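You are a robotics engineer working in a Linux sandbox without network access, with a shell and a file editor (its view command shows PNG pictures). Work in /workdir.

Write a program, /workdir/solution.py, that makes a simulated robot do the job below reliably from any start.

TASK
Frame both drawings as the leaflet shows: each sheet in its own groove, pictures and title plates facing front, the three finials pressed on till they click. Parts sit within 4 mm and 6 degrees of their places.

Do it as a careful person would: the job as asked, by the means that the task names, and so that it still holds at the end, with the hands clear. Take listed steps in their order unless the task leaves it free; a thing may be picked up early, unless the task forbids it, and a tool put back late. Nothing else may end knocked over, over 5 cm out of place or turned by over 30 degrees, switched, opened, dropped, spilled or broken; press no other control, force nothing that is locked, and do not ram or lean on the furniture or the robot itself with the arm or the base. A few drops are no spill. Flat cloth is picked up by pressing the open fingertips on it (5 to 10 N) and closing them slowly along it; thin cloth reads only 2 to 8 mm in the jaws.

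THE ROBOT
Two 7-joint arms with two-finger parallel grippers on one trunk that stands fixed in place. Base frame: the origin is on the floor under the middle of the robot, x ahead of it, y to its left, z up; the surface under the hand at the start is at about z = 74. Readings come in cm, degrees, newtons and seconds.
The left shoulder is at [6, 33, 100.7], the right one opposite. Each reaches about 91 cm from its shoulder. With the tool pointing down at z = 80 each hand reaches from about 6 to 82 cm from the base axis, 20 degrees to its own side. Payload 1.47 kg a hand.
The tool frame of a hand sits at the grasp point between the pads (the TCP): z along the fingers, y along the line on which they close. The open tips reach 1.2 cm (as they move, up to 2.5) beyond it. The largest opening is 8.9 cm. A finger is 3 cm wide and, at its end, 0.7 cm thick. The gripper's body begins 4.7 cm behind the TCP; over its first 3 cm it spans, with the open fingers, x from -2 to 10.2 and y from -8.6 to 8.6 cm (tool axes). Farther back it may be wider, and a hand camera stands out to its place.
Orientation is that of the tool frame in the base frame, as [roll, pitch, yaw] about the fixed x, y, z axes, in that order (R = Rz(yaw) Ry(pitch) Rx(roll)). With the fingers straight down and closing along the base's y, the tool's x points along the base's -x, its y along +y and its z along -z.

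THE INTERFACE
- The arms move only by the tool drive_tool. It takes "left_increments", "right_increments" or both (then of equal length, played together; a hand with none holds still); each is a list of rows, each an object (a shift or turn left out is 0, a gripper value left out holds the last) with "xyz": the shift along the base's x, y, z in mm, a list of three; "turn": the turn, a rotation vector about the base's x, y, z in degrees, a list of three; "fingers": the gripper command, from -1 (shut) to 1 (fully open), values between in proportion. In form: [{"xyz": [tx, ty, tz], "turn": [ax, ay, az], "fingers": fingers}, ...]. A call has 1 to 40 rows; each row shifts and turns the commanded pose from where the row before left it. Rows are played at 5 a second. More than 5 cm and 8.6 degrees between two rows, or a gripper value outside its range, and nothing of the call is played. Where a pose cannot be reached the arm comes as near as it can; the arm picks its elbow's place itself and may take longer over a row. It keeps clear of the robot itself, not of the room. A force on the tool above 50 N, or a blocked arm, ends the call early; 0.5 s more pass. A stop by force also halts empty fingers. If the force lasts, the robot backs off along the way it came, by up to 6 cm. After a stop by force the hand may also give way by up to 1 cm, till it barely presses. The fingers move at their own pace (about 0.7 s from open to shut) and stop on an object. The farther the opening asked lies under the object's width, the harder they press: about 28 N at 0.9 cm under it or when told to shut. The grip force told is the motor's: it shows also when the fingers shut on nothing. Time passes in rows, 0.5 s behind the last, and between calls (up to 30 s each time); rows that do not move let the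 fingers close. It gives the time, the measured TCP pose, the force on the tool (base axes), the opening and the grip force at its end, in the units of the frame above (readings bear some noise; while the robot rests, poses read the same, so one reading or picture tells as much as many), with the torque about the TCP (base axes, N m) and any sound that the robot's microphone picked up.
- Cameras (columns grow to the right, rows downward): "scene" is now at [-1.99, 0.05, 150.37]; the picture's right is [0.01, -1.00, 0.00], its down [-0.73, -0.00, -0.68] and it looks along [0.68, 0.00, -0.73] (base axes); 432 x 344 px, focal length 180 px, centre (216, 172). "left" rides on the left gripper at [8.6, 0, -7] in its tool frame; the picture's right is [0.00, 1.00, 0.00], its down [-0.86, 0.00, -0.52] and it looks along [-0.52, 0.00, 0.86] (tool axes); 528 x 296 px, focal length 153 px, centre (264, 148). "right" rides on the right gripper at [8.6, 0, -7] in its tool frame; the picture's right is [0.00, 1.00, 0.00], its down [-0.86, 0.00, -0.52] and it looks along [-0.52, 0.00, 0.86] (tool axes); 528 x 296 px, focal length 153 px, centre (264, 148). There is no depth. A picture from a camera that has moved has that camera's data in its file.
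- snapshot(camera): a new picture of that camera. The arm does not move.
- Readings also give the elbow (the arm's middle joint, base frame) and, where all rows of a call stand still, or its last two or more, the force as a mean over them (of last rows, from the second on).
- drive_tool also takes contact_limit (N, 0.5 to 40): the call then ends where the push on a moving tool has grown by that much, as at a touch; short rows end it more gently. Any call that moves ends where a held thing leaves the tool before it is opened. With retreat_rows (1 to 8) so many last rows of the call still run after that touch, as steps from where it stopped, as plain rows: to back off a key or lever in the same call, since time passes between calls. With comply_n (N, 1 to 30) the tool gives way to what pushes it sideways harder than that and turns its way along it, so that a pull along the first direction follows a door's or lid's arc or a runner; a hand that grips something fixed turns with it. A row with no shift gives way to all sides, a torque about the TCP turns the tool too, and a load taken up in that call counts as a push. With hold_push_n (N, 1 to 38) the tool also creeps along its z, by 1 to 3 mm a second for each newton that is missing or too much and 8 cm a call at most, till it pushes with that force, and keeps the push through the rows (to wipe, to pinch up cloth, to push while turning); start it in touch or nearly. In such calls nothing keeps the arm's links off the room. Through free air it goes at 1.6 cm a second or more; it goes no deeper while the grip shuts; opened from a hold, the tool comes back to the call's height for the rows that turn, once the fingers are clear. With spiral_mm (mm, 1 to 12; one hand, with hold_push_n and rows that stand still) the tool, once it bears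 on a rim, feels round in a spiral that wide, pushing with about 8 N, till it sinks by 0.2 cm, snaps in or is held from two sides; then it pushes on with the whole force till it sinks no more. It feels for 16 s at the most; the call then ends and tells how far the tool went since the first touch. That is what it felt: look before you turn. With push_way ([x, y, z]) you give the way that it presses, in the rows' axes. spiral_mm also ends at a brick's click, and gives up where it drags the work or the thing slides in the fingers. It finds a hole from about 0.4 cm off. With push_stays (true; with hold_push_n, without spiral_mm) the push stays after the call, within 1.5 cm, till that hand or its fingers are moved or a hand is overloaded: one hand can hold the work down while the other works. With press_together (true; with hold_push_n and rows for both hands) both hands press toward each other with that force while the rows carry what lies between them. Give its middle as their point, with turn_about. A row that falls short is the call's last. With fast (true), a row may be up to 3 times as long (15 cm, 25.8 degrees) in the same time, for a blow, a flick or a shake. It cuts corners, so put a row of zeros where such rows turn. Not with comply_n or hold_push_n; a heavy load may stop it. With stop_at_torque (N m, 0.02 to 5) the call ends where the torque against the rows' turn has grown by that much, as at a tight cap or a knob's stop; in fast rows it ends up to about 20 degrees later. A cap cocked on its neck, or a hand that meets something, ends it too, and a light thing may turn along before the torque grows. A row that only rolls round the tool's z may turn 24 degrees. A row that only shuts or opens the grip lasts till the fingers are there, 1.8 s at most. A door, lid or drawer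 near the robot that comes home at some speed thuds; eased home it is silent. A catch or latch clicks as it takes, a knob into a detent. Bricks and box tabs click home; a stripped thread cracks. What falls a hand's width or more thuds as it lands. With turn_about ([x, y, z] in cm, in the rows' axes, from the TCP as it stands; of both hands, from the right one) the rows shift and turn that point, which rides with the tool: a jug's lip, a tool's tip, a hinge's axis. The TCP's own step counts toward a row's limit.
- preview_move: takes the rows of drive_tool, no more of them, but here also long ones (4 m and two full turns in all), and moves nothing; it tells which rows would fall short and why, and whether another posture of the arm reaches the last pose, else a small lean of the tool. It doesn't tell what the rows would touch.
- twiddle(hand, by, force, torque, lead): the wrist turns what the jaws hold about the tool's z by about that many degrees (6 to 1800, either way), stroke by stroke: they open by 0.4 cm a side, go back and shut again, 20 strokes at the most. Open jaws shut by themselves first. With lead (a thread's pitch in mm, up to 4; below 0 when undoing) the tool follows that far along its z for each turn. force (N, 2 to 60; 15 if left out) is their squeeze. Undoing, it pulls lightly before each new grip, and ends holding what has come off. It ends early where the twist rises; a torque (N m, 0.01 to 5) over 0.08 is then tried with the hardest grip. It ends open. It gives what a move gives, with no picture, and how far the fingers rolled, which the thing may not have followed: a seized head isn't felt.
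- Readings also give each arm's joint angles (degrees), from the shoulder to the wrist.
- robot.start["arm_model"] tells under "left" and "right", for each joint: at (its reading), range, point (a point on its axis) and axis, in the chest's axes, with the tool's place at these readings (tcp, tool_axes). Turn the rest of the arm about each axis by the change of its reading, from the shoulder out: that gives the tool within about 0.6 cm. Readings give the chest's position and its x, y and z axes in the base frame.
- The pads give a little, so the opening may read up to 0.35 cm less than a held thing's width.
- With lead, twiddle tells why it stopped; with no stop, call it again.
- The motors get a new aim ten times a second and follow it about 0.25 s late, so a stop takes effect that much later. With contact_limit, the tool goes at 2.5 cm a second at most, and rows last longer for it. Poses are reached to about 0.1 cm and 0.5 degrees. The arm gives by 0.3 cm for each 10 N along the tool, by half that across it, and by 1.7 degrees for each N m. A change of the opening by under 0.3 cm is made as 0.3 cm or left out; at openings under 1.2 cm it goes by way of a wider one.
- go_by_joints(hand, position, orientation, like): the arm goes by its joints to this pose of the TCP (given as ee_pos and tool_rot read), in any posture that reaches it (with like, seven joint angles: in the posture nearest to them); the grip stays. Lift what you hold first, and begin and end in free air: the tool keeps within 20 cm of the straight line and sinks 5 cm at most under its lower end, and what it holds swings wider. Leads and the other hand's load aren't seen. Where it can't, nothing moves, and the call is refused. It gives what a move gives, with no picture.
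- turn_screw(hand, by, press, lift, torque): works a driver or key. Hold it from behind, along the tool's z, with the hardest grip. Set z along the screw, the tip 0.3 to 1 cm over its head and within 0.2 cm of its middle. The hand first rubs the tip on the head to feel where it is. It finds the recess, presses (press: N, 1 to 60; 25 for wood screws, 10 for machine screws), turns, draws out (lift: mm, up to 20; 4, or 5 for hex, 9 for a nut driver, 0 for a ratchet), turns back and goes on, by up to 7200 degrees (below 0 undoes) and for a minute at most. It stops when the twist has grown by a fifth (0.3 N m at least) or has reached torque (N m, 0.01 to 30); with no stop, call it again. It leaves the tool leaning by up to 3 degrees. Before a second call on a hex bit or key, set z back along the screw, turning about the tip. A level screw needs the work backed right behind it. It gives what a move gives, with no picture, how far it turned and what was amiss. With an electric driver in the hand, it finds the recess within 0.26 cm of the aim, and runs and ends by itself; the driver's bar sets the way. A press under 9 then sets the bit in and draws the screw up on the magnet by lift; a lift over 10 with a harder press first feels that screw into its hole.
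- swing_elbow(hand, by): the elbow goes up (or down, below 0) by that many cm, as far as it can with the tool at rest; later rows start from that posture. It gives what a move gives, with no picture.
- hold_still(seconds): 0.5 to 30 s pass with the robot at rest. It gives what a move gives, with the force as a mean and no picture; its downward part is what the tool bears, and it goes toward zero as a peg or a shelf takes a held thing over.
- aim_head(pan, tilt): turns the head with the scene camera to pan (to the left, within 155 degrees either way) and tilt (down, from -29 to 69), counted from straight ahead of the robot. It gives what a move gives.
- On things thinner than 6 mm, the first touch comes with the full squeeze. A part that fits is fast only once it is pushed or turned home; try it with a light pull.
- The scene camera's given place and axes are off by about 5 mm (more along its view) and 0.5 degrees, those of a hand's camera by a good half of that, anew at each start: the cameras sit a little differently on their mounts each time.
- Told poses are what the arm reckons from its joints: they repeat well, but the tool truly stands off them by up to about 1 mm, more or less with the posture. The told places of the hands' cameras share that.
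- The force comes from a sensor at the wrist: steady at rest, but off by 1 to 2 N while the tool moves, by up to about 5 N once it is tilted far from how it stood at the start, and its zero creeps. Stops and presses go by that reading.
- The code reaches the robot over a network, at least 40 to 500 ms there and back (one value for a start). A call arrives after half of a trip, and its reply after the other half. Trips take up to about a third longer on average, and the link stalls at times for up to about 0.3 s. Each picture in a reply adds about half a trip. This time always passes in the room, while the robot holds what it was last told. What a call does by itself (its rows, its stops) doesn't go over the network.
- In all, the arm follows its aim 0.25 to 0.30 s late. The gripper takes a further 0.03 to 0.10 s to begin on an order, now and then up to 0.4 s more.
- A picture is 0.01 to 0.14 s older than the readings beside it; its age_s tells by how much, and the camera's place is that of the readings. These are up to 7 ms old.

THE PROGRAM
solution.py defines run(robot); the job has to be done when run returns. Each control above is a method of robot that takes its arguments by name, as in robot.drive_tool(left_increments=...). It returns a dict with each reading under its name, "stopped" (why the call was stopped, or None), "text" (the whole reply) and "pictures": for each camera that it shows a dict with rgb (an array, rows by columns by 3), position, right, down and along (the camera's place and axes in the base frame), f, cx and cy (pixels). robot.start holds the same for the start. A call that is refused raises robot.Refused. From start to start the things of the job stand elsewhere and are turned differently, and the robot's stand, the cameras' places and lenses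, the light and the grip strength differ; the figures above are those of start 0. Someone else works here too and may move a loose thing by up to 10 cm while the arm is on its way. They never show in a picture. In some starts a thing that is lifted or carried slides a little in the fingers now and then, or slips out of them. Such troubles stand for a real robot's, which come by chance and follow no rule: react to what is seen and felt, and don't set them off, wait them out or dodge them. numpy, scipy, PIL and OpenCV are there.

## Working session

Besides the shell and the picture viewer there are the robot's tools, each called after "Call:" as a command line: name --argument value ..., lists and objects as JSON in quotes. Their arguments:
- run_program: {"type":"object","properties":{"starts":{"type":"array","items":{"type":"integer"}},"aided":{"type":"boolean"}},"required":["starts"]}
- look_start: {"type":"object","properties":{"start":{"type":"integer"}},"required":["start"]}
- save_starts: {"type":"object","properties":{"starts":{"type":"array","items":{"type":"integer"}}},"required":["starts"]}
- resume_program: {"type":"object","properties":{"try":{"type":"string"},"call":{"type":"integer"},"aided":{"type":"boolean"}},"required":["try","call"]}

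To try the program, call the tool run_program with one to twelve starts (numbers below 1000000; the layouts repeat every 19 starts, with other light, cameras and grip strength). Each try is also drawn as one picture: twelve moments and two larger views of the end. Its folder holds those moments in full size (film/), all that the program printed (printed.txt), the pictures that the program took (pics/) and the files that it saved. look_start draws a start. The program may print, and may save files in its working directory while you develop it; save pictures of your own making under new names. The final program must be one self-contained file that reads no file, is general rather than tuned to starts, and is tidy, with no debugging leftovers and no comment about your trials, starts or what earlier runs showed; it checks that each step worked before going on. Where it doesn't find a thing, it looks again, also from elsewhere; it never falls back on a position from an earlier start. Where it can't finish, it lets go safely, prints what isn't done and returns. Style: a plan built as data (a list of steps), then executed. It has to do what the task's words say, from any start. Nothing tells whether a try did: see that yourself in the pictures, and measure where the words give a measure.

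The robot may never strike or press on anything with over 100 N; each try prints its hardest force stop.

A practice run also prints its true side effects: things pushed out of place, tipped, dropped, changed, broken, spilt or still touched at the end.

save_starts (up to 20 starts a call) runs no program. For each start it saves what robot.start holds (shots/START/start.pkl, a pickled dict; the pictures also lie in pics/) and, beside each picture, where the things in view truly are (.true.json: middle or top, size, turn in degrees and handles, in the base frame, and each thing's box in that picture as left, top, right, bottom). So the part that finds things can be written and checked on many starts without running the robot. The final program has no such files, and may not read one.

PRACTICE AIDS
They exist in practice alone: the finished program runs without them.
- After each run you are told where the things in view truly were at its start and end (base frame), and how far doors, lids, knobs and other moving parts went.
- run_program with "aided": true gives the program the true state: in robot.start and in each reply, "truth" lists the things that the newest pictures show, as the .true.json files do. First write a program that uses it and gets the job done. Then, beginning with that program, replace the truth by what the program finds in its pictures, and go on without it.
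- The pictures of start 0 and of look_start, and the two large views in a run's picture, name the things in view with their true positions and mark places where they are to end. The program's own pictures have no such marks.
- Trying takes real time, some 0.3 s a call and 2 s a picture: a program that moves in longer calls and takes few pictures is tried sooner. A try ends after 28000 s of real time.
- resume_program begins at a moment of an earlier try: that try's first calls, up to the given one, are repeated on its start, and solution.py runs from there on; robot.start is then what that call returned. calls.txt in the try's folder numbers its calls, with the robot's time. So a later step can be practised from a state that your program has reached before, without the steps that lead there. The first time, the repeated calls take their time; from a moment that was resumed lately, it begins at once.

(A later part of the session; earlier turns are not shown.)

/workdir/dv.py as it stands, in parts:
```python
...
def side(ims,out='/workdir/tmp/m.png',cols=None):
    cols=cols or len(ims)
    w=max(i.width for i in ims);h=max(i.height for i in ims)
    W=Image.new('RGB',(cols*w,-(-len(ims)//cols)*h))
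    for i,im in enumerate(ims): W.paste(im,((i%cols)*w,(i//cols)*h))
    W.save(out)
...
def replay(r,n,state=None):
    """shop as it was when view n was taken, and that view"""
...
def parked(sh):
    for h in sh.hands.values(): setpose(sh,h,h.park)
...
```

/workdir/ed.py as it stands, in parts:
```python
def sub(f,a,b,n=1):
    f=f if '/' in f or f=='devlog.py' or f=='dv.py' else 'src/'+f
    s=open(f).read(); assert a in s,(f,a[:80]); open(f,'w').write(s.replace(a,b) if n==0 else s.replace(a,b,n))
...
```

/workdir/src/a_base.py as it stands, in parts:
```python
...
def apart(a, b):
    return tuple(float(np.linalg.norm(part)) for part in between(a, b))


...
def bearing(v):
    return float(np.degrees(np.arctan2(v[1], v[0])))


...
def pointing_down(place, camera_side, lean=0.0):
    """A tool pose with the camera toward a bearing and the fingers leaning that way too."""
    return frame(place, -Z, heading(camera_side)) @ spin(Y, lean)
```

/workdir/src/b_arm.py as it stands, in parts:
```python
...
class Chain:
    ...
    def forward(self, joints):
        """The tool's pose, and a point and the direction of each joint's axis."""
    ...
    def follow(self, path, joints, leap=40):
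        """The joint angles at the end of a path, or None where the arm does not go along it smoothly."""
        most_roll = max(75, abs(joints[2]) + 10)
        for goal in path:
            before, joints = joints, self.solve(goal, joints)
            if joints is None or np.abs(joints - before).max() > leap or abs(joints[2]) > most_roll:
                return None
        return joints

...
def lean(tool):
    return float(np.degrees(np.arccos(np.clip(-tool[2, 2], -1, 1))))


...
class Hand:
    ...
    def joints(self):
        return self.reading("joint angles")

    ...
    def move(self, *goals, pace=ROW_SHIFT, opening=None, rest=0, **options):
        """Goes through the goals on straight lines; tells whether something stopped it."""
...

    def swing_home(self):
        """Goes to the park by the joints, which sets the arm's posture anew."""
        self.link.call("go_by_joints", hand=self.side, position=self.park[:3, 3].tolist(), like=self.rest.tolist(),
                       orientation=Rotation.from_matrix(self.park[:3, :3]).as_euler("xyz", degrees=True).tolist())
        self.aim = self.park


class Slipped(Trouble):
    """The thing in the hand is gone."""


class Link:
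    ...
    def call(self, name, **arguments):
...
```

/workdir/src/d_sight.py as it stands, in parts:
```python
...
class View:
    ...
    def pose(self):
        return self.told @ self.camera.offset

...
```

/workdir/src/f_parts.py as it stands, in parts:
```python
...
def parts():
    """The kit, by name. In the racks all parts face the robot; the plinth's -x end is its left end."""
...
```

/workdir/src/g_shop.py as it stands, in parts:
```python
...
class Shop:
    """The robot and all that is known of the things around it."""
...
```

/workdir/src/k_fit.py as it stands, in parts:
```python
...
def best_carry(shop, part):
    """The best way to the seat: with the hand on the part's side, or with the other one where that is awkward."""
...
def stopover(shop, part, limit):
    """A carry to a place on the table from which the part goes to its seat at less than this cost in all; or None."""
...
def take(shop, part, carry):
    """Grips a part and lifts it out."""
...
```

```bash
cd /workdir; cat devlog.py dv.py res.py mk.sh sumlog.py; cat tmp/skip.py; ls runs | tail -30; nproc; free -g
```

```text
# ---- dev logging
import pickle as _pk, time as _tm, traceback as _tb
np.set_printoptions(precision=2,suppress=True,linewidth=200)
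_LOG=open('log.txt','w'); _N=[0,0]; _S=[None]
def _log(*a): print(*a,file=_LOG,flush=True)
def _state(shop):
    def car(b): return None if b.carrier is None else getattr(b.carrier,'name',None) or b.carrier.side
    return {'bodies':{b.name:(b.place,car(b),getattr(b,'last_seen',None),getattr(b,'gripped',None),getattr(b,'doubt',None)) for b in [shop.plinth,*shop.racks.values(),*shop.parts.values()]},
            'cams':{n:(c.offset,c.white) for n,c in shop.cameras.items()},'aims':{n:h.aim for n,h in shop.hands.items()}}
_call=Link.call
def _c(self,name,**k):
    _N[1]+=1; o=_call(self,name,**k); sd=k.get('hand') or ('left' if 'left_increments' in k else 'right'); rows=k.get(sd+'_increments',[])
    _log(f"   c{_N[1]} t{o['t']:.1f} {name[:5]} {sd[0]} n{len(rows)}",o[sd+'_ee_pos'],'F',o[sd+'_contact_force'],'op',o[sd+'_opening'],(o['stopped'] or '')[:45],o.get('heard') or '')
    return o
Link.call=_c
def _look(self,name):
    _S[0]=self; got={}
    rb=self.link.robot
    class P:
        def snapshot(_,camera): got['o']=rb.snapshot(camera=camera); return got['o']
    self.link.robot=P()
    try: v=_look0(self,name)
    finally: self.link.robot=rb
    _N[0]+=1; _N[1]+=1; v.n=_N[0]; v.truth=got['o'].get('truth'); _T[0]=v.truth
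    _pk.dump({'pic':got['o']['pictures'][name],'cam':name,'last':{k:x for k,x in self.link.last.items() if k not in('pictures','arm_model')},'truth':v.truth,'state':_state(self)},open(f'v{_N[0]:03d}.pkl','wb'))
    _log(f'   c{_N[1]} view {_N[0]} {name}'); return v
_look0=Shop.look; Shop.look=_look; _T=[None]
def _err(b):
    if not _T[0] or not b.known: return ''
    key={'drawing':'study','pane':'pane','plate':'plate','plinth':'plinth'}.get(getattr(getattr(b,'kind',None),'name','plinth'),getattr(getattr(b,'kind',None),'name',''))
    m=b.middle if b.shape is not PLINTH else apply(b.pose,-1.2*Z); c=[t for t in _T[0] if key in t['name']]
    if not c: return ''
    t=min(c,key=lambda t:np.linalg.norm(m-t['centre'])); return f"err {m-t['centre']} yaw {wrap(bearing(b.pose[:3,0])-t['yaw']):.1f} tilt {t['tilt']}"
def _wrap(name,fmt):
    f=globals()[name]
    def g(*a,**k):
        t0=_tm.process_time(); pre=fmt(a,None,True) if fmt.__code__.co_argcount==3 else None
        try: r=f(*a,**k)
        except Trouble as e: _log(f' !{name}: {e}'); raise
        _log(f' {name}',fmt(a,r,pre) if fmt.__code__.co_argcount==3 else fmt(a,r),f'[{_tm.process_time()-t0:.1f}s]'); return r
    globals()[name]=g
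_wrap('anchor',lambda a,r:f'{a[1].name} share {r.share:.2f} len {r.length:.0f} at {a[1].pose[:3,3]} {bearing(a[1].pose[:3,0]):.1f} '+(_err(a[1]) if a[1].shape is PLINTH else ''))
_wrap('presence',lambda a,r:f'{a[1].name} {r:.2f}')
_wrap('hunt',lambda a,r:f'{a[1].name} {r.merit:.2f} {apply(r.pose,a[1].shape.middle)} up {r.pose[2,:3]}')
_wrap('best_way_round',lambda a,r:f'{a[1].name} {r.merit:.2f} {apply(r.pose,a[1].shape.middle)} up {r.pose[2,:3]}')
_wrap('stripes',lambda a,r:f'{r}')
_wrap('inspect',lambda a,r:f'{a[1].name} {r} '+_err(a[1]))
_wrap('find_stand',lambda a,r:f'{a[1].name} {r} '+(f'{a[1].pose[:3,3]} {bearing(a[1].pose[:3,0]):.1f}' if r else ''))
_wrap('learn_mount',lambda a,r:f'{untwist(a[1][0].camera.offset)}')
_wrap('best_shove',lambda a,r:f'{r[0].side} cost {r[1].cost} n {len(r[2])}/{len(a[2])} to {r[2][-1][:3,3]} {bearing(r[2][-1][:3,0]):.0f}')
_wrap('choose_carry',lambda a,r:r and f'{r.hand.side} cost {r.cost:.1f} hold {r.hold.cost} w {r.hold.width} cam {bearing(r.take[:3,0]):.0f} lean {lean(r.take):.0f} -> {bearing(r.leave[:3,0]):.0f} {lean(r.leave):.0f} {r.stop is not None}')
_wrap('measure',lambda a,r,pre:a[2].place.copy() if pre is True else f'{a[2].name} moved in tool {untwist(a[2].place@inverse(pre))} over seat {untwist(inverse(seat_of(a[0],a[2]))@a[2].pose)[:5]} '+_err(a[2]))
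_attempt=attempt
def attempt(shop,step):
    _S[0]=shop
    if _FROM:
        if step.words!=_FROM[0]: return True
        st=_pk.loads(_FROM.pop()); _FROM.clear()
        B={b.name:b for b in [shop.plinth,*shop.racks.values(),*shop.parts.values()]}; B.update(shop.hands)
        for n,(pl,car,ls,gr,*db) in st['bodies'].items(): B[n].place,B[n].carrier,B[n].last_seen,B[n].gripped,B[n].doubt=pl,B.get(car),ls,gr,(db or [None])[0]
        for n,(o,w) in st['cams'].items(): shop.cameras[n].offset,shop.cameras[n].white=o,w
        for n,a in st['aims'].items(): shop.hands[n].aim=a
    _log('STEP',step.words,f'c{_N[1]}'); _pk.dump(_state(shop),open(f'state_c{_N[1]}.pkl','wb'))
    ok=_attempt(shop,step); _log('DONE' if ok else 'FAILED',step.words)
    return ok or (_SKIP and 'post' not in step.words and 'kit' not in step.words and 'plinth' not in step.words)
_FROM=[]; _SKIP=False
_regain=regain
def regain(shop):
    _log(' REGAIN'); _regain(shop)
_wrap('insert',lambda a,r:f'{a[2].name} height {height_over_seat(a[0],a[2]):.2f}')
_run=run
def run(robot):
    _pk.dump({k:v for k,v in robot.start.items() if k!='pictures'},open('start.pkl','wb'))
    try: _run(robot)
    except SystemExit: pass
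    except Exception: print(_tb.format_exc()[-900:]); _log(_tb.format_exc())
    print('calls',_N[1],'views',_N[0],'cpu',round(_tm.process_time()))
# offline development helpers
import glob,pickle,json,sys,time
src=''.join(open(f).read() for f in sorted(glob.glob('/workdir/src/[a-z]_*.py')))
exec(compile(src,'all','exec'),globals())
from PIL import Image, ImageDraw
np.set_printoptions(precision=2,suppress=True,linewidth=200)
def rundir(s): return f'/workdir/runs/{"013" if s<10 else "014"}_start{s}'
def toolpose(last,side): return pose(last[side+'_ee_pos'],Rotation.from_euler('xyz',last[side+'_tool_rot'],degrees=True).as_matrix())
def loadview(f,cam):
    o=pickle.load(open(f,'rb')); last=o['last']
    scr=[Placed(gripper(last[s+'_opening']),toolpose(last,s)) for s in('left','right')]
    v=View(cam,o['pic'],scr); v.last=last; v.truth=o['truth']; v.file=f
    return v
def overlay(v,things,others=(),crop=None,sc=3,col='lime',at=None,label=None):
    l,t,r,b=crop or (0,0,*v.size)
    im=Image.fromarray(v.rgb.astype(np.uint8)).crop((l,t,r,b)).resize((int((r-l)*sc),int((b-t)*sc)),Image.BICUBIC); D=ImageDraw.Draw(im)
    for th in things:
        p=v.probe([th],[x for x in things if x is not th]+list(others),2)
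        if p is None: continue
        for px,n,ln in zip(p.pixels,p.normals,p.lengths):
            d=n[::-1]*(-1,1)*ln*2.2; a=(px-d-(l,t))*sc; e=(px+d-(l,t))*sc
            D.line([*a,*e],fill=col)
    if label: D.text((3,3),label,fill='red')
    return im
def side(ims,out='/workdir/tmp/m.png',cols=None):
    cols=cols or len(ims)
    w=max(i.width for i in ims);h=max(i.height for i in ims)
    W=Image.new('RGB',(cols*w,-(-len(ims)//cols)*h))
    for i,im in enumerate(ims): W.paste(im,((i%cols)*w,(i//cols)*h))
    W.save(out)
def truths(s):
    T={}
    for f in glob.glob(rundir(s)+'/*.pkl'):
        for t in pickle.load(open(f,'rb'))['truth']: T[(t['name'],tuple(t['centre']))]=t
    return list(T.values())
def true_rack(T,sign):
    t=[t for t in T if ('pot s' if sign>0 else 'leaf s') in t['name']][0]; b=[t for t in T if 'backing' in t['name'] and t['centre'][1]*sign>0][0]
    R=spin(Z,t['yaw']+90); return pose(np.array(t['centre'][:2]+[75.8])-apply(R,[-10.5,6*sign,0]),R[:3,:3])
def true_plinth(T):
    t=[t for t in T if 'plinth' in t['name']][0]; return pose(t['centre'][:2]+[76.4])@spin(Z,t['yaw'])
def restore(sh,st):
    B={b.name:b for b in [sh.plinth,*sh.racks.values(),*sh.parts.values()]}; B.update(sh.hands)
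    for n,(pl,car,ls,*gr) in st['bodies'].items():
        B[n].gripped,B[n].doubt=(gr+[None,None])[:2]; B[n].place=pl; B[n].carrier=B.get(car); B[n].last_seen=ls
    for n,(o,w) in st['cams'].items(): sh.cameras[n].offset=o; sh.cameras[n].white=w
    for n,a in st['aims'].items(): sh.hands[n].aim=a
def rdir(r): return glob.glob(f'/workdir/runs/{r}')[0] if '_' in str(r) else glob.glob(f'/workdir/runs/{int(r):03d}_*')[0]
def replay(r,n,state=None):
    """shop as it was when view n was taken, and that view"""
    d=rdir(r); o=pickle.load(open(f'{d}/v{n:03d}.pkl','rb'))
    class Rb:
        start=pickle.load(open(f'{d}/start.pkl','rb'))
        class Refused(Exception): pass
        def snapshot(self,camera): return {'pictures':{camera:o['pic']}}
    sh=Shop(Rb()); sh.link.last=dict(o['last']); restore(sh,o['state']); v=sh.look(o['cam']); v.truth=o['truth']; v.n=n
    if state is not None: restore(sh,pickle.load(open(f'{d}/state_c{state}.pkl','rb')))
    return sh,v
def setpose(sh,h,g,q=None):
    q=h.rest if q is None else q
    l=sh.link.last; l[h.side+'_ee_pos']=g[:3,3]; l[h.side+'_tool_rot']=Rotation.from_matrix(g[:3,:3]).as_euler('xyz',degrees=True); l[h.side+'_joint angles']=q; h.aim=g
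def parked(sh):
    for h in sh.hands.values(): setpose(sh,h,h.park)
def raw(r,n,crop=None,sc=2):
    im=Image.fromarray(pickle.load(open(f'{rdir(r)}/v{n:03d}.pkl','rb'))['pic']['rgb'])
    if crop: im=im.crop(crop)
    im=im.resize((int(im.width*sc),int(im.height*sc)),Image.BICUBIC); ImageDraw.Draw(im).text((3,3),f'{r} v{n}',fill='red'); return im
# usage: res.py RUN "step words" -> writes tmp/extra.py, prints the call number
import sys,glob,re,pickle
d=glob.glob(f'/workdir/runs/{sys.argv[1]}')[0]
m=re.search(r'STEP ('+sys.argv[2]+r'[^\n]*) c(\d+)',open(d+'/log.txt').read())
open('/workdir/tmp/extra.py','w').write(f'_FROM[:]=[{m[1]!r},{open(f"{d}/state_c{m[2]}.pkl","rb").read()!r}]; _N[1]={m[2]}\n')
print(d.split('/')[-1],m[1],'call',m[2])
#!/bin/bash
# usage: mk.sh [extra.py ...]  -> solution.py (sources + logging)
cat src/[a-z]_*.py devlog.py "$@" > solution.py
import sys,re,glob
for d in sorted(glob.glob(f'/workdir/runs/{sys.argv[1]}*')):
    L=open(d+'/log.txt').read(); o=[]
    for blk in L.split('STEP ')[1:]:
        name=blk.split('\n')[0]; name=re.sub(r' c\d+$','',name).replace('fit the ','').replace('left ','l').replace('right ','r').replace('middle ','m').replace('press the ','P').replace(' home','').replace('title ','')
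        n=len(re.findall(r'^   c',blk,re.M)); pk=len(re.findall('stopped in row \d+ \(\w+ hand\): the force',blk))
        sl=[float(x) for x in re.findall(r'measure .*? moved in tool \[\s*\S+\s+\S+\s+(\S+)',blk)]
        o.append(f"{name[:6]}:{n}"+(f'/p{pk}' if pk else '')+(f'/s{max(sl):.1f}' if sl and max(sl)>0.3 else '')+('/DROP' if 'held thing' in blk else '')+('/R' if 'REGAIN' in blk else '')+('/FAIL' if 'FAILED' in blk else ''))
    print(d.split('/')[-1],' '.join(o))
_SKIP=True; TRIES=3
014_start17
014_start18
015_start2
016_start2
017_start1
017_start12
017_start5
017_start7
018_start1
019_start0
019_start10
019_start15
019_start18
019_start2
019_start3
019_start4
019_start6
019_start8
019_start9
020_start15
021_start11
021_start13
021_start14
021_start15
021_start16
021_start17
021_start19
021_start4
021_start6
021_start8
2
               total        used        free      shared  buff/cache   available
Mem:               3           0           2           0           0           3
Swap:              0           0           0
```

```bash
cd /workdir; grep -n "STEP\|choose_carry\|^ !\|FAILED\|inspect" runs/021_start16/log.txt | sed -n 1,200p | cut -c1-170 | tail -60; cat runs/021_start16/printed.txt | head -20
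```

```text
84:STEP fit the left post c44
85: choose_carry left cost 2.4 hold 0 w 3.0 cam 91 lean 0 -> 87 0 False [0.1s]
117:STEP fit the right post c65
118: choose_carry right cost 0.1 hold 0 w 3.0 cam -90 lean 0 -> -93 0 False [0.2s]
150:STEP fit the middle post c86
151: choose_carry left cost 4.8 hold 0 w 3.0 cam 91 lean 0 -> 88 0 False [1.1s]
183:STEP fit the left backing c107
184: choose_carry left cost 3.6 hold 0 w 0.3 cam 91 lean 0 -> 87 0 False [0.1s]
215:STEP fit the right backing c127
216: choose_carry right cost 0.9 hold 0 w 0.3 cam -90 lean 0 -> -93 0 False [0.1s]
254:STEP fit the left drawing c154
255: choose_carry left cost 4.9 hold 0 w 0.3 cam 91 lean 0 -> 88 0 False [0.1s]
287:STEP fit the right drawing c175
288: choose_carry right cost 1.2 hold 0 w 0.3 cam -90 lean 0 -> -93 0 False [0.1s]
320:STEP fit the left mount c196
321: choose_carry left cost 5.0 hold 0 w 0.3 cam 91 lean 0 -> 87 0 False [0.1s]
354:STEP fit the right mount c218
355: choose_carry right cost 1.6 hold 0 w 0.3 cam -90 lean 0 -> -93 0 False [0.1s]
388:STEP fit the left pane c240
389: choose_carry left cost 5.2 hold 0 w 0.3 cam 91 lean 0 -> 88 0 False [0.1s]
421:STEP fit the right pane c261
422: choose_carry right cost 1.8 hold 0 w 0.3 cam -90 lean 0 -> -93 0 False [0.1s]
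454:STEP fit the rail c282
455: choose_carry right cost 5.9 hold 0 w 3.2 cam 0 lean 0 -> -93 0 False [0.1s]
485:STEP fit the right finial c301
486: choose_carry right cost 0.1 hold 0 w 1.9 cam -90 lean 0 -> -92 0 False [0.3s]
514:STEP press the right finial home c318
528:STEP fit the middle finial c328
535: inspect middle finial True err [0.11 0.05 0.02] yaw 136.4 tilt 85 [0.4s]
536: choose_carry left cost 53.3 hold 7 w 1.9 cam -34 lean 40 -> 42 45 False [6.2s]
544: !insert: go_by_joints was refused: it found no way there; nothing moved
546: !insert: go_by_joints was refused: it found no way there; nothing moved
548: !insert: go_by_joints was refused: it found no way there; nothing moved
550:FAILED fit the middle finial
551:STEP press the middle finial home c346
552: !insert: go_by_joints was refused: it found no way there; nothing moved
554: !insert: go_by_joints was refused: it found no way there; nothing moved
556: !insert: go_by_joints was refused: it found no way there; nothing moved
558:FAILED press the middle finial home
559:STEP fit the left finial c352
565: inspect left finial True err [ 0.05 -0.05  0.04] yaw 61.6 tilt 85 [0.3s]
566: !choose_carry: the left finial cannot be taken as it lies
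574: inspect left finial True err [ 33.05 -32.04   1.83] yaw 21.8 tilt 85 [0.3s]
575: !choose_carry: the left finial cannot be taken as it lies
584: inspect left finial True err [ 33.06 -32.04   1.83] yaw -9.9 tilt 85 [0.3s]
585: !choose_carry: the left finial cannot be taken as it lies
589:FAILED fit the left finial
590:STEP press the left finial home c369
596: inspect left finial True err [ 33.05 -32.03   1.84] yaw 12.0 tilt 85 [0.3s]
597: !choose_carry: the left finial cannot be taken as it lies
606: inspect left finial True err [ 33.04 -32.06   1.83] yaw -9.8 tilt 85 [0.3s]
607: !choose_carry: the left finial cannot be taken as it lies
616: inspect left finial True err [ 33.06 -32.04   1.83] yaw 21.1 tilt 85 [0.3s]
617: !choose_carry: the left finial cannot be taken as it lies
621:FAILED press the left finial home
622:STEP fit the left title plate c387
623: choose_carry left cost 29.4 hold 3 w 5.6 cam -179 lean 16 -> 177 16 False [2.2s]
651:STEP fit the right title plate c404
652: choose_carry right cost 39.8 hold 0 w 5.6 cam -180 lean 16 -> 177 16 False [5.3s]
688:STEP take the hands clear c429
set the plinth ready: the plinth is not where it was
fit the middle finial: go_by_joints was refused: it found no way there; nothing moved
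fit the middle finial: go_by_joints was refused: it found no way there; nothing moved
fit the middle finial: go_by_joints was refused: it found no way there; nothing moved
fit the middle finial: go_by_joints was refused: it found no way there; nothing moved
fit the middle finial: go_by_joints was refused: it found no way there; nothing moved
fit the middle finial: go_by_joints was refused: it found no way there; nothing moved
press the middle finial home: go_by_joints was refused: it found no way there; nothing moved
press the middle finial home: go_by_joints was refused: it found no way there; nothing moved
press the middle finial home: go_by_joints was refused: it found no way there; nothing moved
press the middle finial home: go_by_joints was refused: it found no way there; nothing moved
press the middle finial home: go_by_joints was refused: it found no way there; nothing moved
press the middle finial home: go_by_joints was refused: it found no way there; nothing moved
fit the left finial: the left finial cannot be taken as it lies
fit the left finial: the left finial cannot be taken as it lies
fit the left finial: the left finial cannot be taken as it lies
press the left finial home: the left finial cannot be taken as it lies
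press the left finial home: the left finial cannot be taken as it lies
press the left finial home: the left finial cannot be taken as it lies
The frame is built.
```

```bash
cd /workdir; grep -n "STEP\|choose_carry\|^ !\|FAILED\|inspect" runs/021_start17/log.txt | cut -c1-170 | tail -32; for d in runs/019_* runs/021_* runs/017_*; do echo $d $(grep -h "^ hunt" $d/log.txt | head -4 | awk '{print $2,$3,$4}' | tr '\n' ';'); done
```

```text
406:STEP fit the right pane c251
407: choose_carry right cost 0.7 hold 0 w 0.3 cam -88 lean 0 -> -89 0 False [0.1s]
439:STEP fit the rail c272
440: choose_carry right cost 4.9 hold 0 w 3.2 cam 2 lean 0 -> -89 0 False [0.1s]
470:STEP fit the right finial c291
476: inspect right finial True err [-0.09 -0.04  0.14] yaw 131.7 tilt 85 [0.4s]
477: choose_carry right cost 38.8 hold 7 w 1.9 cam -50 lean 40 -> -119 45 False [5.4s]
503:STEP press the right finial home c312
518:STEP fit the middle finial c323
525: inspect middle finial True err [-0.22 -3.7  -0.56] yaw -29.7 tilt 0 [0.3s]
526: !choose_carry: the middle finial cannot be taken as it lies
534: inspect middle finial True err [-0.22 -3.71 -0.56] yaw -26.7 tilt 0 [0.3s]
535: !choose_carry: the middle finial cannot be taken as it lies
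544: inspect middle finial True err [-0.22 -3.7  -0.56] yaw -27.1 tilt 0 [0.3s]
545: !choose_carry: the middle finial cannot be taken as it lies
549:FAILED fit the middle finial
550:STEP press the middle finial home c341
556: inspect middle finial True err [-0.23 -3.69 -0.56] yaw -23.6 tilt 0 [0.4s]
557: !choose_carry: the middle finial cannot be taken as it lies
566: inspect middle finial True err [-0.22 -3.69 -0.56] yaw -21.7 tilt 0 [0.3s]
567: !choose_carry: the middle finial cannot be taken as it lies
576: inspect middle finial True err [-0.24 -3.68 -0.56] yaw -21.5 tilt 0 [0.3s]
577: !choose_carry: the middle finial cannot be taken as it lies
581:FAILED press the middle finial home
582:STEP fit the left finial c359
583: choose_carry left cost 1.7 hold 0 w 1.9 cam 90 lean 0 -> 46 0 False [0.5s]
611:STEP press the left finial home c376
624:STEP fit the left title plate c385
625: choose_carry left cost 28.1 hold 3 w 5.6 cam -180 lean 16 -> -179 16 False [2.1s]
653:STEP fit the right title plate c402
654: choose_carry right cost 30.5 hold 0 w 5.6 cam -178 lean 16 -> -179 16 False [5.7s]
686:STEP take the hands clear c423
runs/019_start0 right post 0.79;right finial 0.77;
runs/019_start10 left finial 0.72;right finial 0.72;
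runs/019_start15 left finial 0.78;middle finial 0.76;
runs/019_start18 left finial 0.73;middle post 0.76;
runs/019_start2
runs/019_start3 right post 0.88;right finial 0.79;
runs/019_start4 left post 0.81;middle finial 0.75;left post 0.73;left post 0.78;
runs/019_start6 left finial 0.64;
runs/019_start8
runs/019_start9 left finial 0.73;right post 0.71;
runs/021_start11 left finial 0.76;
runs/021_start13 left finial 0.72;
runs/021_start14 left finial 0.64;
runs/021_start15 left finial 0.79;middle finial 0.77;
runs/021_start16 left finial 0.71;middle finial 0.72;
runs/021_start17 right finial 0.72;middle finial 0.76;
runs/021_start19 right post 0.81;right finial 0.80;
runs/021_start4 left post 0.80;middle finial 0.75;
runs/021_start6 left finial 0.67;left backing 0.86;
runs/021_start8
runs/017_start1
runs/017_start12
runs/017_start5
runs/017_start7
```

```bash
cd /workdir; for d in runs/016_start2 runs/017_start7 runs/021_start6; do echo == $d; grep -n -B7 -A2 "held thing" $d/log.txt | cut -c1-150 | tail -24; done; grep -h "held thing" -r runs/021_start6/calls.txt | cut -c1-400
```

```text
== runs/016_start2
420-   c301 view 76 left
421- anchor left rack share 0.69 sup 237 at [62.   33.26 75.79] 0.5  [0.1s]
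422- presence left drawing 0.76 [0.0s]
423-   c302 t556.8 drive l n2 [51.37, 39.46, 92.31] F [-0.1, -0.1, 0.4] op 2.2  
424-   c303 t559.7 drive l n11 [51.32, 39.42, 87.21] F [-0.5, -0.3, 0.3] op 2.2  
425-   c304 t561.1 drive l n1 [51.39, 39.4, 87.22] F [0.2, -0.2, 0.4] op 0.32  
426-   c305 t562.5 drive l n3 [51.38, 39.37, 89.24] F [-0.3, -0.2, -0.1] op 0.29  
427:   c306 t563.8 drive l n15 [51.33, 39.4, 104.46] F [-0.4, 0.1, 0.2] op 0.0 stopped in row 4 (left hand): the held thing  
428-   c307 t566.1 drive l n8 [33.95, 42.01, 109.99] F [-0.3, 0.1, 0.3] op 0.0  
429-   c308 t570.4 drive l n15 [44.38, 39.23, 100.06] F [-0.2, 0.0, 0.2] op 8.87  
== runs/017_start7
641-   c407 t762.0 drive r n6 [51.6, 24.32, 78.57] F [-0.1, 0.3, -0.3] op 7.0  
642-   c408 t763.8 drive r n1 [51.65, 24.29, 78.61] F [-0.2, 0.7, 0.1] op 5.6  
643-   c409 t765.2 drive r n3 [51.61, 24.36, 80.64] F [0.1, 1.1, -0.4] op 5.6  
644-   c410 t769.1 drive r n15 [42.64, 2.19, 97.43] F [-0.6, 0.4, -0.2] op 5.6  
645-   c411 view 105 right
646- anchor plinth share 0.57 sup 236 at [46.07 -3.67 76.47] -87.6 err [-0.03 -0.07  0.07] yaw 0.4 tilt 0 [0.1s]
647- measure left title plate moved in tool [ 0.06  0.02 -0.24 -0.01  1.5   0.  ] over seat [ 0.11 -0.15 18.56 -1.39  0.09] err [0.19 0.   0.22] yaw -
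648:   c412 t772.4 drive r n17 [42.58, 2.25, 93.22] F [0.1, 0.3, -0.2] op 0.0 stopped in row 5 (right hand): the held thing thud
649- !insert: the right hand lost what it held
650- REGAIN
== runs/021_start6
177-   c107 view 32 left
178- anchor left rack share 0.66 len 362 at [66.91 33.05 75.82] 0.2  [0.1s]
179- presence left backing 0.74 [0.0s]
180-   c108 t192.9 drive l n3 [69.89, 39.09, 91.14] F [0.0, -0.2, 0.0] op 2.26  
181-   c109 t195.2 drive l n8 [69.88, 39.0, 87.37] F [0.1, 0.0, 0.1] op 2.26  
182-   c110 t196.3 drive l n1 [69.89, 39.0, 87.42] F [0.3, -0.1, 0.6] op 0.3  
183-   c111 t197.6 drive l n3 [69.89, 38.99, 89.45] F [0.2, 0.0, -0.2] op 0.3  
184:   c112 t200.2 drive l n16 [64.0, 25.84, 109.46] F [0.2, -0.1, 0.1] op 0.0 stopped in row 10 (left hand): the held thing thud
185- !insert: the left hand lost what it held
186- REGAIN
```

```bash
cd /workdir; ./py - <<E
from dv import *
import glob
ims=[]
for r in ('021_start6','021_start17'):
    fs=sorted(glob.glob(f'runs/{r}/film/*')); print(len(fs),fs[-3:])
ims=[Image.open('start0/pics/000_scene.png').convert('RGB').resize((864,688))]
side(ims)
E
```

```text
12 ['runs/021_start6/film/09_502s.png', 'runs/021_start6/film/10_589s.png', 'runs/021_start6/film/11_718s.png']
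12 ['runs/021_start17/film/09_652s.png', 'runs/021_start17/film/10_826s.png', 'runs/021_start17/film/11_979s.png']
```

View /workdir/tmp/m.png

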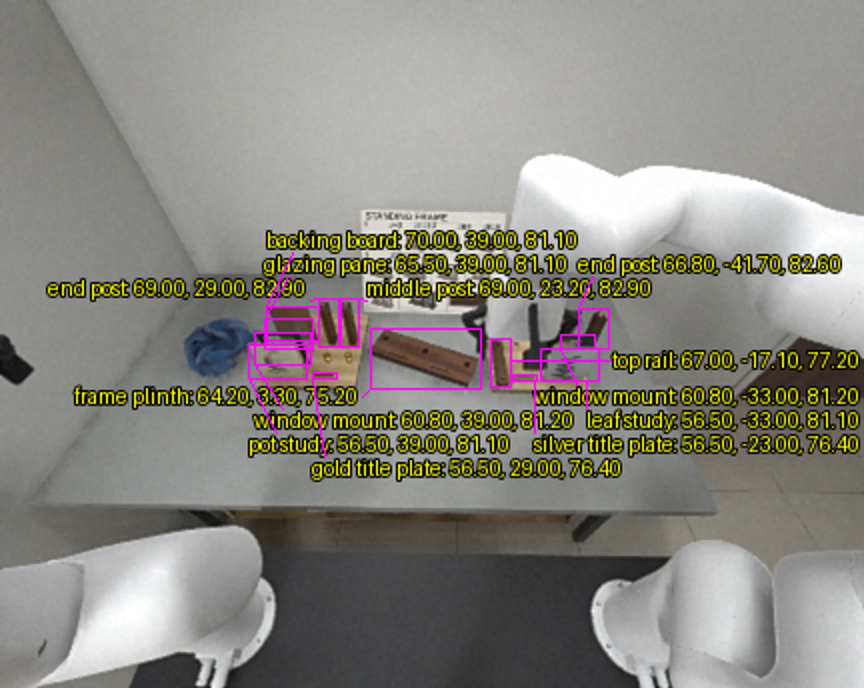

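```bash
cd /workdir; cp -r src old/src_021; grep -n "view" runs/021_start16/log.txt | awk -F: '$1>528 && $1<545'; grep -n "view" runs/021_start17/log.txt | awk -F: '$1>518 && $1<527'; ./py - <<E
from dv import *
sh,v=replay('021_start16',1)
for h in sh.hands.values(): print(h.side,h.chain.low,h.chain.high,h.rest)
E
sed -n 536,546p runs/021_start16/log.txt | cut -c1-200; sed -n 340,346p runs/021_start16/calls.txt | cut -c1-250
```

```text
531:   c331 view 92 left
533:   c333 view 93 left
538:   c335 view 94 left
521:   c326 view 91 left
523:   c328 view 92 left
left [-173. -114. -173.   35. -173.  -93. -173.] [173. 116. 173. 179. 173. 176. 173.] [-17.95 -35.2    0.1  126.43   0.06  88.76  72.1 ]
right [-173. -114. -173.   35. -173.  -93. -173.] [173. 116. 173. 179. 173. 176. 173.] [-17.97 -35.24   0.1  126.46   0.06  88.79  72.14]
 choose_carry left cost 53.3 hold 7 w 1.9 cam -34 lean 40 -> 42 45 False [6.2s]
   c334 t574.2 drive l n12 [57.83, 23.63, 82.99] F [-0.1, -0.4, -0.1] op 3.75  
   c335 view 94 left
   c336 t575.8 drive l n3 [57.84, 23.68, 81.72] F [-0.2, -0.5, 0.2] op 3.75  
   c337 t577.7 drive l n6 [57.92, 23.66, 78.9] F [0.4, -0.5, 0.0] op 3.75  
   c338 t579.1 drive l n1 [57.94, 23.7, 78.91] F [0.0, -0.4, 0.0] op 1.84  
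   c339 t580.4 drive l n3 [57.92, 23.75, 80.92] F [-0.1, -0.4, -0.1] op 1.84  
   c340 t586.9 drive l n16 [33.95, 42.01, 110.04] F [0.1, -0.4, -0.1] op 1.84  
 !insert: go_by_joints was refused: it found no way there; nothing moved
 REGAIN
 !insert: go_by_joints was refused: it found no way there; nothing moved
340 586.9 s drive_tool
341 598.3 s drive_tool
342 598.5 s snapshot
343 604.6 s drive_tool
344 604.8 s snapshot
345 638.0 s drive_tool
346 641.7 s drive_tool
```

```bash
cd /workdir; ./py - <<E
from ed import *
sub('b_arm','''        most_roll = max(75, abs(joints[2]) + 10)
''','''        most_roll, least_wrist = max(75, abs(joints[2]) + 10), min(12, joints[5] - 5)
''')
sub('b_arm','''np.abs(joints - before).max() > leap or abs(joints[2]) > most_roll:''','''np.abs(joints - before).max() > leap or abs(joints[2]) > most_roll or joints[5] < least_wrist:''')
E
cat ed.py; cat > tmp/t1.py <<E
from dv import *
def show(sh,name):
    p=sh.parts[name]; t=time.time(); c=best_carry(sh,p); t1=time.time()
    f=lambda r: r and f'{r.hand.side} cost {r.cost:.1f} hold {r.hold.cost} cam {bearing(r.take[:3,0]):.0f} lean {lean(r.take):.0f} -> {bearing(r.leave[:3,0]):.0f} {lean(r.leave):.0f} stop {None if r.stop is None else (r.stop[:3,3],round(bearing(r.stop[:3,2])))}'
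    s=stopover(sh,p,np.inf)
    print(name,p.middle,'axis',round(bearing(p.pose[:3,2])),'\n  direct',f(c),f'{t1-t:.0f}s\n  stop',f(s),f'{time.time()-t1:.0f}s')
    return c,s
sh,v=replay('021_start16',94); parked(sh); show(sh,'middle finial'); show(sh,'left finial')
sh,v=replay('021_start17',92,state=341); parked(sh); show(sh,'middle finial')
sh.parts['left finial'].place,sh.parts['left finial'].carrier=sh.parts['left finial'].seat,sh.plinth; show(sh,'middle finial')
E
./py tmp/t1.py
```

```text
def sub(f,a,b,n=1):
    f=f if '/' in f or f=='devlog.py' or f=='dv.py' else 'src/'+f
    s=open(f).read(); assert a in s,(f,a[:80]); open(f,'w').write(s.replace(a,b) if n==0 else s.replace(a,b,n))
def fn(f,name,new):
    """replace a top-level def/class by name"""
    import re
    f='src/'+f; s=open(f).read()
    m=re.search(r'^(def|class) '+name+r'\b.*?(?=^\S|\Z)',s,re.S|re.M); assert m,(f,name)
    end=m.end()
    if s[end:end+1]==')': raise Exception('odd')
    open(f,'w').write((s[:m.start()]+(new.strip('\n')+'\n\n\n' if new else '')+s[end:]).rstrip('\n')+'\n')
middle finial [58.81 22.85 76.72] axis 144 
  direct left cost 55.0 hold 7 cam -34 lean 40 -> 87 45 stop None 6s
  stop left cost 51.6 hold 7 cam 146 lean 40 -> 135 45 stop (array([38., 32., 74.]), 0) 37s
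left finial [58.6  16.52 76.77] axis 86 
  direct left cost 40.7 hold 7 cam 86 lean 40 -> 87 45 stop None 5s
  stop left cost 34.4 hold 7 cam 86 lean 40 -> 135 45 stop (array([38., 32., 74.]), 0) 36s
middle finial [61.78 15.3  76.74] axis 176 
  direct None 2s
  stop None 34s
middle finial [61.78 15.3  76.74] axis 176 
  direct left cost 50.0 hold 7 cam -7 lean 40 -> 76 45 stop None 9s
  stop left cost 27.4 hold 7 cam -4 lean 6 -> 135 5 stop (array([36.94, 33.06, 74.84]), -45) 39sTraceback (most recent call last):
  File "<stdin>", line 2, in <module>
  File "/workdir/ed.py", line 3, in sub
    s=open(f).read(); assert a in s,(f,a[:80]); open(f,'w').write(s.replace(a,b) if n==0 else s.replace(a,b,n))
      ~~~~^^^
FileNotFoundError: [Errno 2] No such file or directory: 'src/b_arm'
```

```bash
cd /workdir; sed -i "s|else 'src/'+f$|else 'src/'+f+('' if f.endswith('.py') else '.py')|; s|f='src/'+f; s=|f='src/'+f+('' if f.endswith('.py') else '.py'); s=|" ed.py; ./py - <<E
from ed import *
sub('b_arm','''        most_roll = max(75, abs(joints[2]) + 10)
''','''        most_roll, least_wrist = max(75, abs(joints[2]) + 10), min(12, joints[5] - 5)
''')
sub('b_arm','''np.abs(joints - before).max() > leap or abs(joints[2]) > most_roll:''','''np.abs(joints - before).max() > leap or abs(joints[2]) > most_roll or joints[5] < least_wrist:''')
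E
./py tmp/t1.py
```

```text
middle finial [58.81 22.85 76.72] axis 144 
  direct left cost 55.7 hold 7 cam 146 lean 40 -> -138 45 stop None 5s
  stop left cost 51.6 hold 7 cam 146 lean 40 -> 135 45 stop (array([38., 32., 74.]), 0) 39s
left finial [58.6  16.52 76.77] axis 86 
  direct left cost 40.7 hold 7 cam 86 lean 40 -> 87 45 stop None 6s
  stop left cost 34.4 hold 7 cam 86 lean 40 -> 135 45 stop (array([38., 32., 74.]), 0) 36s
middle finial [61.78 15.3  76.74] axis 176 
  direct None 2s
  stop None 35s
middle finial [61.78 15.3  76.74] axis 176 
  direct left cost 50.0 hold 7 cam -7 lean 40 -> 76 45 stop None 5s
  stop left cost 31.9 hold 7 cam 176 lean 6 -> -0 5 stop (array([36.51, 32.  , 74.84]), 0) 35s
```

```bash
cd /workdir; cat > tmp/x.py <<E
def run(robot):
    shop=Shop(robot) if 'arm_model' in robot.start else None
    h=shop.hands['left']; print(h.joints,h.rest)
    for q in np.linspace(h.joints,h.rest,9): t=h.chain.forward(q)[0]; print(t[:3,3],round(lean(t)))
    def go(q):
        t=h.chain.forward(q)[0]
        try:
            shop.link.call("go_by_joints", hand=h.side, position=t[:3, 3].tolist(), like=list(map(float,q)),orientation=Rotation.from_matrix(t[:3, :3]).as_euler("xyz", degrees=True).tolist()); print('ok',h.joints,h.pose[:3,3]); return True
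        except Trouble as e: print(e)
    h.aim=h.pose
    print(h.move(pointing_down(h.pose[:3,3],bearing(h.pose[:3,0])),rest=1),h.joints,apart(h.pose,h.aim))
    if not go(h.rest):
        for q in np.linspace(h.joints,h.rest,4)[1:]: go(q)
E
./mk.sh tmp/x.py
```

```text
(no output)
```

Call:
resume_program --try "021_start16" --call 340

```text
start 16: the program ran to its end; ended at 592 s after 5 calls; force stops 0; side effects: fr finial0 is still touched; picture: runs/022_start16/film.png
truly, at the start (base frame, cm): frame plinth middle [58.6, -7.4, 75.2], turned -145.0 degrees; end post middle [64.1, 20.7, 82.9], turned -89.0 degrees; middle post middle [64.2, 14.9, 82.9], turned -89.0 degrees; end post middle [64.0, -33.0, 82.9], turned 90.0 degrees; glazing pane middle [60.5, 30.6, 81.1], turned -89.0 degrees; window mount middle [55.8, 30.5, 81.2], turned -89.0 degrees; pot study middle [51.5, 30.5, 81.1], turned -89.0 degrees; backing board middle [65.0, 30.7, 81.1], turned -89.0 degrees; gold title plate middle [51.6, 20.5, 76.4], turned -89.0 degrees; glazing pane middle [60.5, -43.0, 81.1], turned -90.0 degrees; window mount middle [55.8, -43.0, 81.2], turned -90.0 degrees; leaf study middle [51.5, -43.0, 81.1], turned -90.0 degrees; backing board middle [65.0, -43.0, 81.1], turned -90.0 degrees; silver title plate middle [51.5, -33.0, 76.4], turned -90.0 degrees; top rail middle [62.0, -27.1, 77.2], turned 0.0 degrees; finial middle [58.7, 22.8, 76.7], turned 40.0 degrees
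truly, at the end (base frame, cm): frame plinth middle [52.1, -6.4, 75.2], turned -93.0 degrees; end post middle [54.1, 5.7, 83.5], turned -92.0 degrees; middle post middle [53.5, -6.4, 83.5], turned -92.0 degrees; end post middle [53.0, -18.6, 83.5], turned 87.0 degrees; glazing pane middle [52.9, -0.4, 83.2], turned -92.0 degrees; window mount middle [53.5, -0.4, 83.2], turned -93.0 degrees; pot study middle [54.1, -0.3, 83.2], turned -92.0 degrees; backing board middle [54.7, -0.3, 83.2], turned -93.0 degrees; gold title plate middle [51.6, 20.5, 76.4], turned -89.0 degrees; glazing pane middle [52.3, -12.5, 83.2], turned -92.0 degrees; window mount middle [52.9, -12.5, 83.2], turned -92.0 degrees; leaf study middle [53.6, -12.6, 83.2], turned -92.0 degrees; silver title plate middle [51.5, -33.0, 76.4], turned -90.0 degrees; top rail middle [53.6, -6.4, 90.6], turned -93.0 degrees; finial middle [53.0, -18.6, 92.7], turned -92.0 degrees; blue drape middle [61.4, 51.4, 75.8], its own corners [[58.1, 52.7, 74.1], [51.6, 45.3, 75.9], [67.4, 50.2, 74.1], [63.4, 59.7, 74.1]], 28% lying open
[-153.4   75.9  138.4  144.4  -16.7   70.8  -33.7] [-17.97 -35.22   0.09 126.45   0.05  88.77  72.1 ]
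[ 33.95  41.95 109.98] 40
[36.38 37.4  99.95] 36
[35.05 34.5  91.05] 38
[32.22 34.94 85.04] 42
[30.5  38.16 83.14] 43
[31.13 41.94 85.71] 39
[33.29 44.   92.14] 30
[ 34.83  43.61 100.93] 17
[ 34.  42. 110.] 0
False [-144.7   46.   147.7  125.2  -22.7   95.4  -24.9] (0.05385164807134092, 0.22360677504513843)
go_by_joints was refused: it found no way there; nothing moved
ok [-102.4   20.2   98.7  125.8  -16.    93.3    8.3] [34.59 39.02 92.72]
go_by_joints was refused: it found no way there; nothing moved
go_by_joints was refused: it found no way there; nothing moved
```

```bash
cd /workdir; ./py - <<E
from ed import *
s=open('src/b_arm.py').read()
a=s.index('    def swing_home(self):'); b=s.index('class Slipped')
s=s[:a]+'''    def swing(self, joints):
        goal = self.chain.forward(np.array(joints, float))[0]
        self.link.call("go_by_joints", hand=self.side, position=goal[:3, 3].tolist(), like=list(map(float, joints)),
                       orientation=Rotation.from_matrix(goal[:3, :3]).as_euler("xyz", degrees=True).tolist())
        self.aim = goal

    def swing_home(self):
        """Goes to the park by the joints, which sets the posture anew. A twisted arm unwinds with its upper arm upright."""
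        try:
            self.swing(self.rest)
        except Trouble:
            for joints in np.linspace(self.joints, self.rest, 3):
                self.swing((joints[0], 0, joints[2], 85, 0, 95, joints[6]))
            self.swing(self.rest)


'''+s[b:]
open('src/b_arm.py','w').write(s)
E
cat > tmp/x.py <<E
def run(robot):
    shop=Shop(robot)
    h=shop.hands['left']; print(h.joints,h.rest)
    sw=h.swing
    def s2(q):
        try: sw(q); print('ok',h.joints,h.pose[:3,3],lean(h.pose))
        except Trouble as e: print(e); raise
    h.swing=s2
    h.swing_home(); print(apart(h.aim,h.park),apart(h.pose,h.park))
E
./mk.sh tmp/x.py
```

```text
(no output)
```

Call:
resume_program --try "021_start16" --call 340

```text
start 16: the program crashed; ended at 596 s after 5 calls; force stops 0; side effects: fr finial0 is still touched; picture: runs/023_start16/film.png
truly, at the start (base frame, cm): frame plinth middle [58.6, -7.4, 75.2], turned -145.0 degrees; end post middle [64.1, 20.7, 82.9], turned -89.0 degrees; middle post middle [64.2, 14.9, 82.9], turned -89.0 degrees; end post middle [64.0, -33.0, 82.9], turned 90.0 degrees; glazing pane middle [60.5, 30.6, 81.1], turned -89.0 degrees; window mount middle [55.8, 30.5, 81.2], turned -89.0 degrees; pot study middle [51.5, 30.5, 81.1], turned -89.0 degrees; backing board middle [65.0, 30.7, 81.1], turned -89.0 degrees; gold title plate middle [51.6, 20.5, 76.4], turned -89.0 degrees; glazing pane middle [60.5, -43.0, 81.1], turned -90.0 degrees; window mount middle [55.8, -43.0, 81.2], turned -90.0 degrees; leaf study middle [51.5, -43.0, 81.1], turned -90.0 degrees; backing board middle [65.0, -43.0, 81.1], turned -90.0 degrees; silver title plate middle [51.5, -33.0, 76.4], turned -90.0 degrees; top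 rail middle [62.0, -27.1, 77.2], turned 0.0 degrees; finial middle [58.7, 22.8, 76.7], turned 40.0 degrees
truly, at the end (base frame, cm): frame plinth middle [52.1, -6.4, 75.2], turned -93.0 degrees; end post middle [54.1, 5.7, 83.5], turned -92.0 degrees; middle post middle [53.5, -6.4, 83.5], turned -92.0 degrees; end post middle [53.0, -18.6, 83.5], turned 87.0 degrees; glazing pane middle [52.9, -0.4, 83.2], turned -92.0 degrees; window mount middle [53.5, -0.4, 83.2], turned -93.0 degrees; pot study middle [54.1, -0.3, 83.2], turned -92.0 degrees; backing board middle [54.7, -0.3, 83.2], turned -93.0 degrees; gold title plate middle [51.6, 20.5, 76.4], turned -89.0 degrees; glazing pane middle [52.3, -12.5, 83.2], turned -92.0 degrees; window mount middle [52.9, -12.5, 83.2], turned -92.0 degrees; leaf study middle [53.6, -12.6, 83.2], turned -92.0 degrees; backing board middle [54.2, -12.6, 83.2], turned -92.0 degrees; silver title plate middle [51.5, -33.0, 76.4], turned -90.0 degrees; top rail middle [53.6, -6.4, 90.6], turned -93.0 degrees; finial middle [50.1, 46.7, 113.6], turned 116.0 degrees
^^^^^^^^^^^^^^^^^^^^^^^^^^^^^^^^^^^^^^^^^^^^^^^^^^^^^^^
  File "solution.py", line 1945, in _c
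    _N[1]+=1; o=_call(self,name,**k); sd=k.get('hand') or ('left' if 'left_increments' in k else 'right'); rows=k.get(sd+'_increments',[])
                ~~~~~^^^^^^^^^^^^^^^
  File "solution.py", line 302, in call
    raise Trouble(f"{name} was refused: {refusal}") from refusal
<run_path>.Trouble: go_by_joints was refused: it found no way there; nothing moved

During handling of the above exception, another exception occurred:

Traceback (most recent call last):
  File "solution.py", line 300, in call
    self.last = getattr(self.robot, name)(**arguments)
                ~~~~~~~~~~~~~~~~~~~~~~~~~^^^^^^^^^^^^^
Refused: it found no way there; nothing moved

The above exception was the direct cause of the following exception:

Traceback (most recent call last):
  File "solution.py", line 2019, in run
    h.swing_home(); print(apart(h.aim,h.park),apart(h.pose,h.park))
    ~~~~~~~~~~~~^^
  File "solution.py", line 285, in swing_home
    self.swing(self.rest)
    ~~~~~~~~~~^^^^^^^^^^^
  File "solution.py", line 2016, in s2
    try: sw(q); print('ok',h.joints,h.pose[:3,3],lean(h.pose))
         ~~^^^
  File "solution.py", line 274, in swing
    self.link.call("go_by_joints", hand=self.side, position=goal[:3, 3].tolist(), like=list(map(float, joints)),
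    ~~~~~~~~~~~~~~^^^^^^^^^^^^^^^^^^^^^^^^^^^^^^^^^^^^^^^^^^^^^^^^^^^^^^^^^^^^^^^^^^^^^^^^^^^^^^^^^^^^^^^^^^^^^^
  File "solution.py", line 1945, in _c
    _N[1]+=1; o=_call(self,name,**k); sd=k.get('hand') or ('left' if 'left_increments' in k else 'right'); rows=k.get(sd+'_increments',[])
                ~~~~~^^^^^^^^^^^^^^^
  File "solution.py", line 302, in call
    raise Trouble(f"{name} was refused: {refusal}") from refusal
<run_path>.Trouble: go_by_joints was refused: it found no way there; nothing moved
```

```bash
cd /workdir; head -12 runs/023_start16/printed.txt | cut -c1-200; ./py - <<E
from dv import *
sh,v=replay('021_start16',1); h=sh.hands['left']
print(h.chain.points); print(h.chain.axes); print(h.chain.rest)
for q in ([-153,0,138,85,0,95,-33],[-85,0,69,85,0,95,20],[-18,0,0,85,0,95,72],[-18,-35,0,126,0,89,72]):
    t,p,a=h.chain.forward(np.array(q,float)); print(t[:3,3],lean(t),p[3],p[5])
E
```

```text
[-153.4   75.9  138.4  144.4  -16.7   70.8  -33.7] [-17.97 -35.22   0.09 126.45   0.05  88.77  72.1 ]
go_by_joints was refused: it found no way there; nothing moved
ok [-143.8    0.2  128.8   85.1   -0.1   94.9  -33.5] [ 50.7   45.01 116.04] 0.10000000000019954
ok [-138.9    0.2  122.6   85.2   -0.2   94.8   19.3] [ 50.38  46.16 116.  ] 0.10000000000019954
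ok [-134.3    0.2  116.6   85.2   -0.2   94.8   72.2] [ 50.07  47.24 115.98] 0.10000000000019954
go_by_joints was refused: it found no way there; nothing moved
Traceback (most recent call last):
  File "solution.py", line 300, in call
    self.last = getattr(self.robot, name)(**arguments)
                ~~~~~~~~~~~~~~~~~~~~~~~~~^^^^^^^^^^^^^
[[  6.    32.99 100.7 ]
 [  6.    32.99 100.7 ]
 [  1.44  26.79 128.97]
 [  5.    30.39 130.34]
 [ 29.28  55.61 127.55]
 [ 29.28  55.61 127.55]
 [ 34.5   61.13 117.85]]
[[ 0.    0.   -1.  ]
 [-0.81  0.59  0.  ]
 [ 0.16  0.21 -0.96]
 [-0.72  0.7   0.04]
 [-0.66 -0.69  0.3 ]
 [-0.73  0.69  0.  ]
 [ 0.    0.    1.  ]]
[-53.66 -15.24   8.04 122.4    2.2   72.72 133.44]
[ 50.7   44.99 116.02] 0.013141122188824439 [ 11.06  34.35 130.  ] [ 43.36  43.02 140.7 ]
[ 50.49  45.78 116.03] 0.008715246156901996 [ 11.04  34.44 130.  ] [ 43.19  43.67 140.71]
[ 50.02  47.32 116.03] 0.0052716537786138915 [ 10.99  34.62 130.  ] [ 42.8   44.96 140.71]
[ 34.03  42.12 110.19] 0.005489544726257912 [ -5.9   29.12 127.72] [ 26.8   39.76 134.86]
```

```bash
cd /workdir; ./py - <<E
from ed import *
sub('b_arm','''            for joints in np.linspace(self.joints, self.rest, 3):
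                self.swing((joints[0], 0, joints[2], 85, 0, 95, joints[6]))
''','''            for joints in np.linspace(self.joints, self.rest, 3):
                self.swing((joints[0], 18, joints[2], 68, 0, 94, joints[6]))
''')
sub('b_arm','unwinds with its upper arm upright','unwinds stretched out')
E
sed -i 's/    h.swing_home(); print/    try: h.swing_home()\n    except Trouble: pass\n    print/' tmp/x.py; ./mk.sh tmp/x.py
```

```text
(no output)
```

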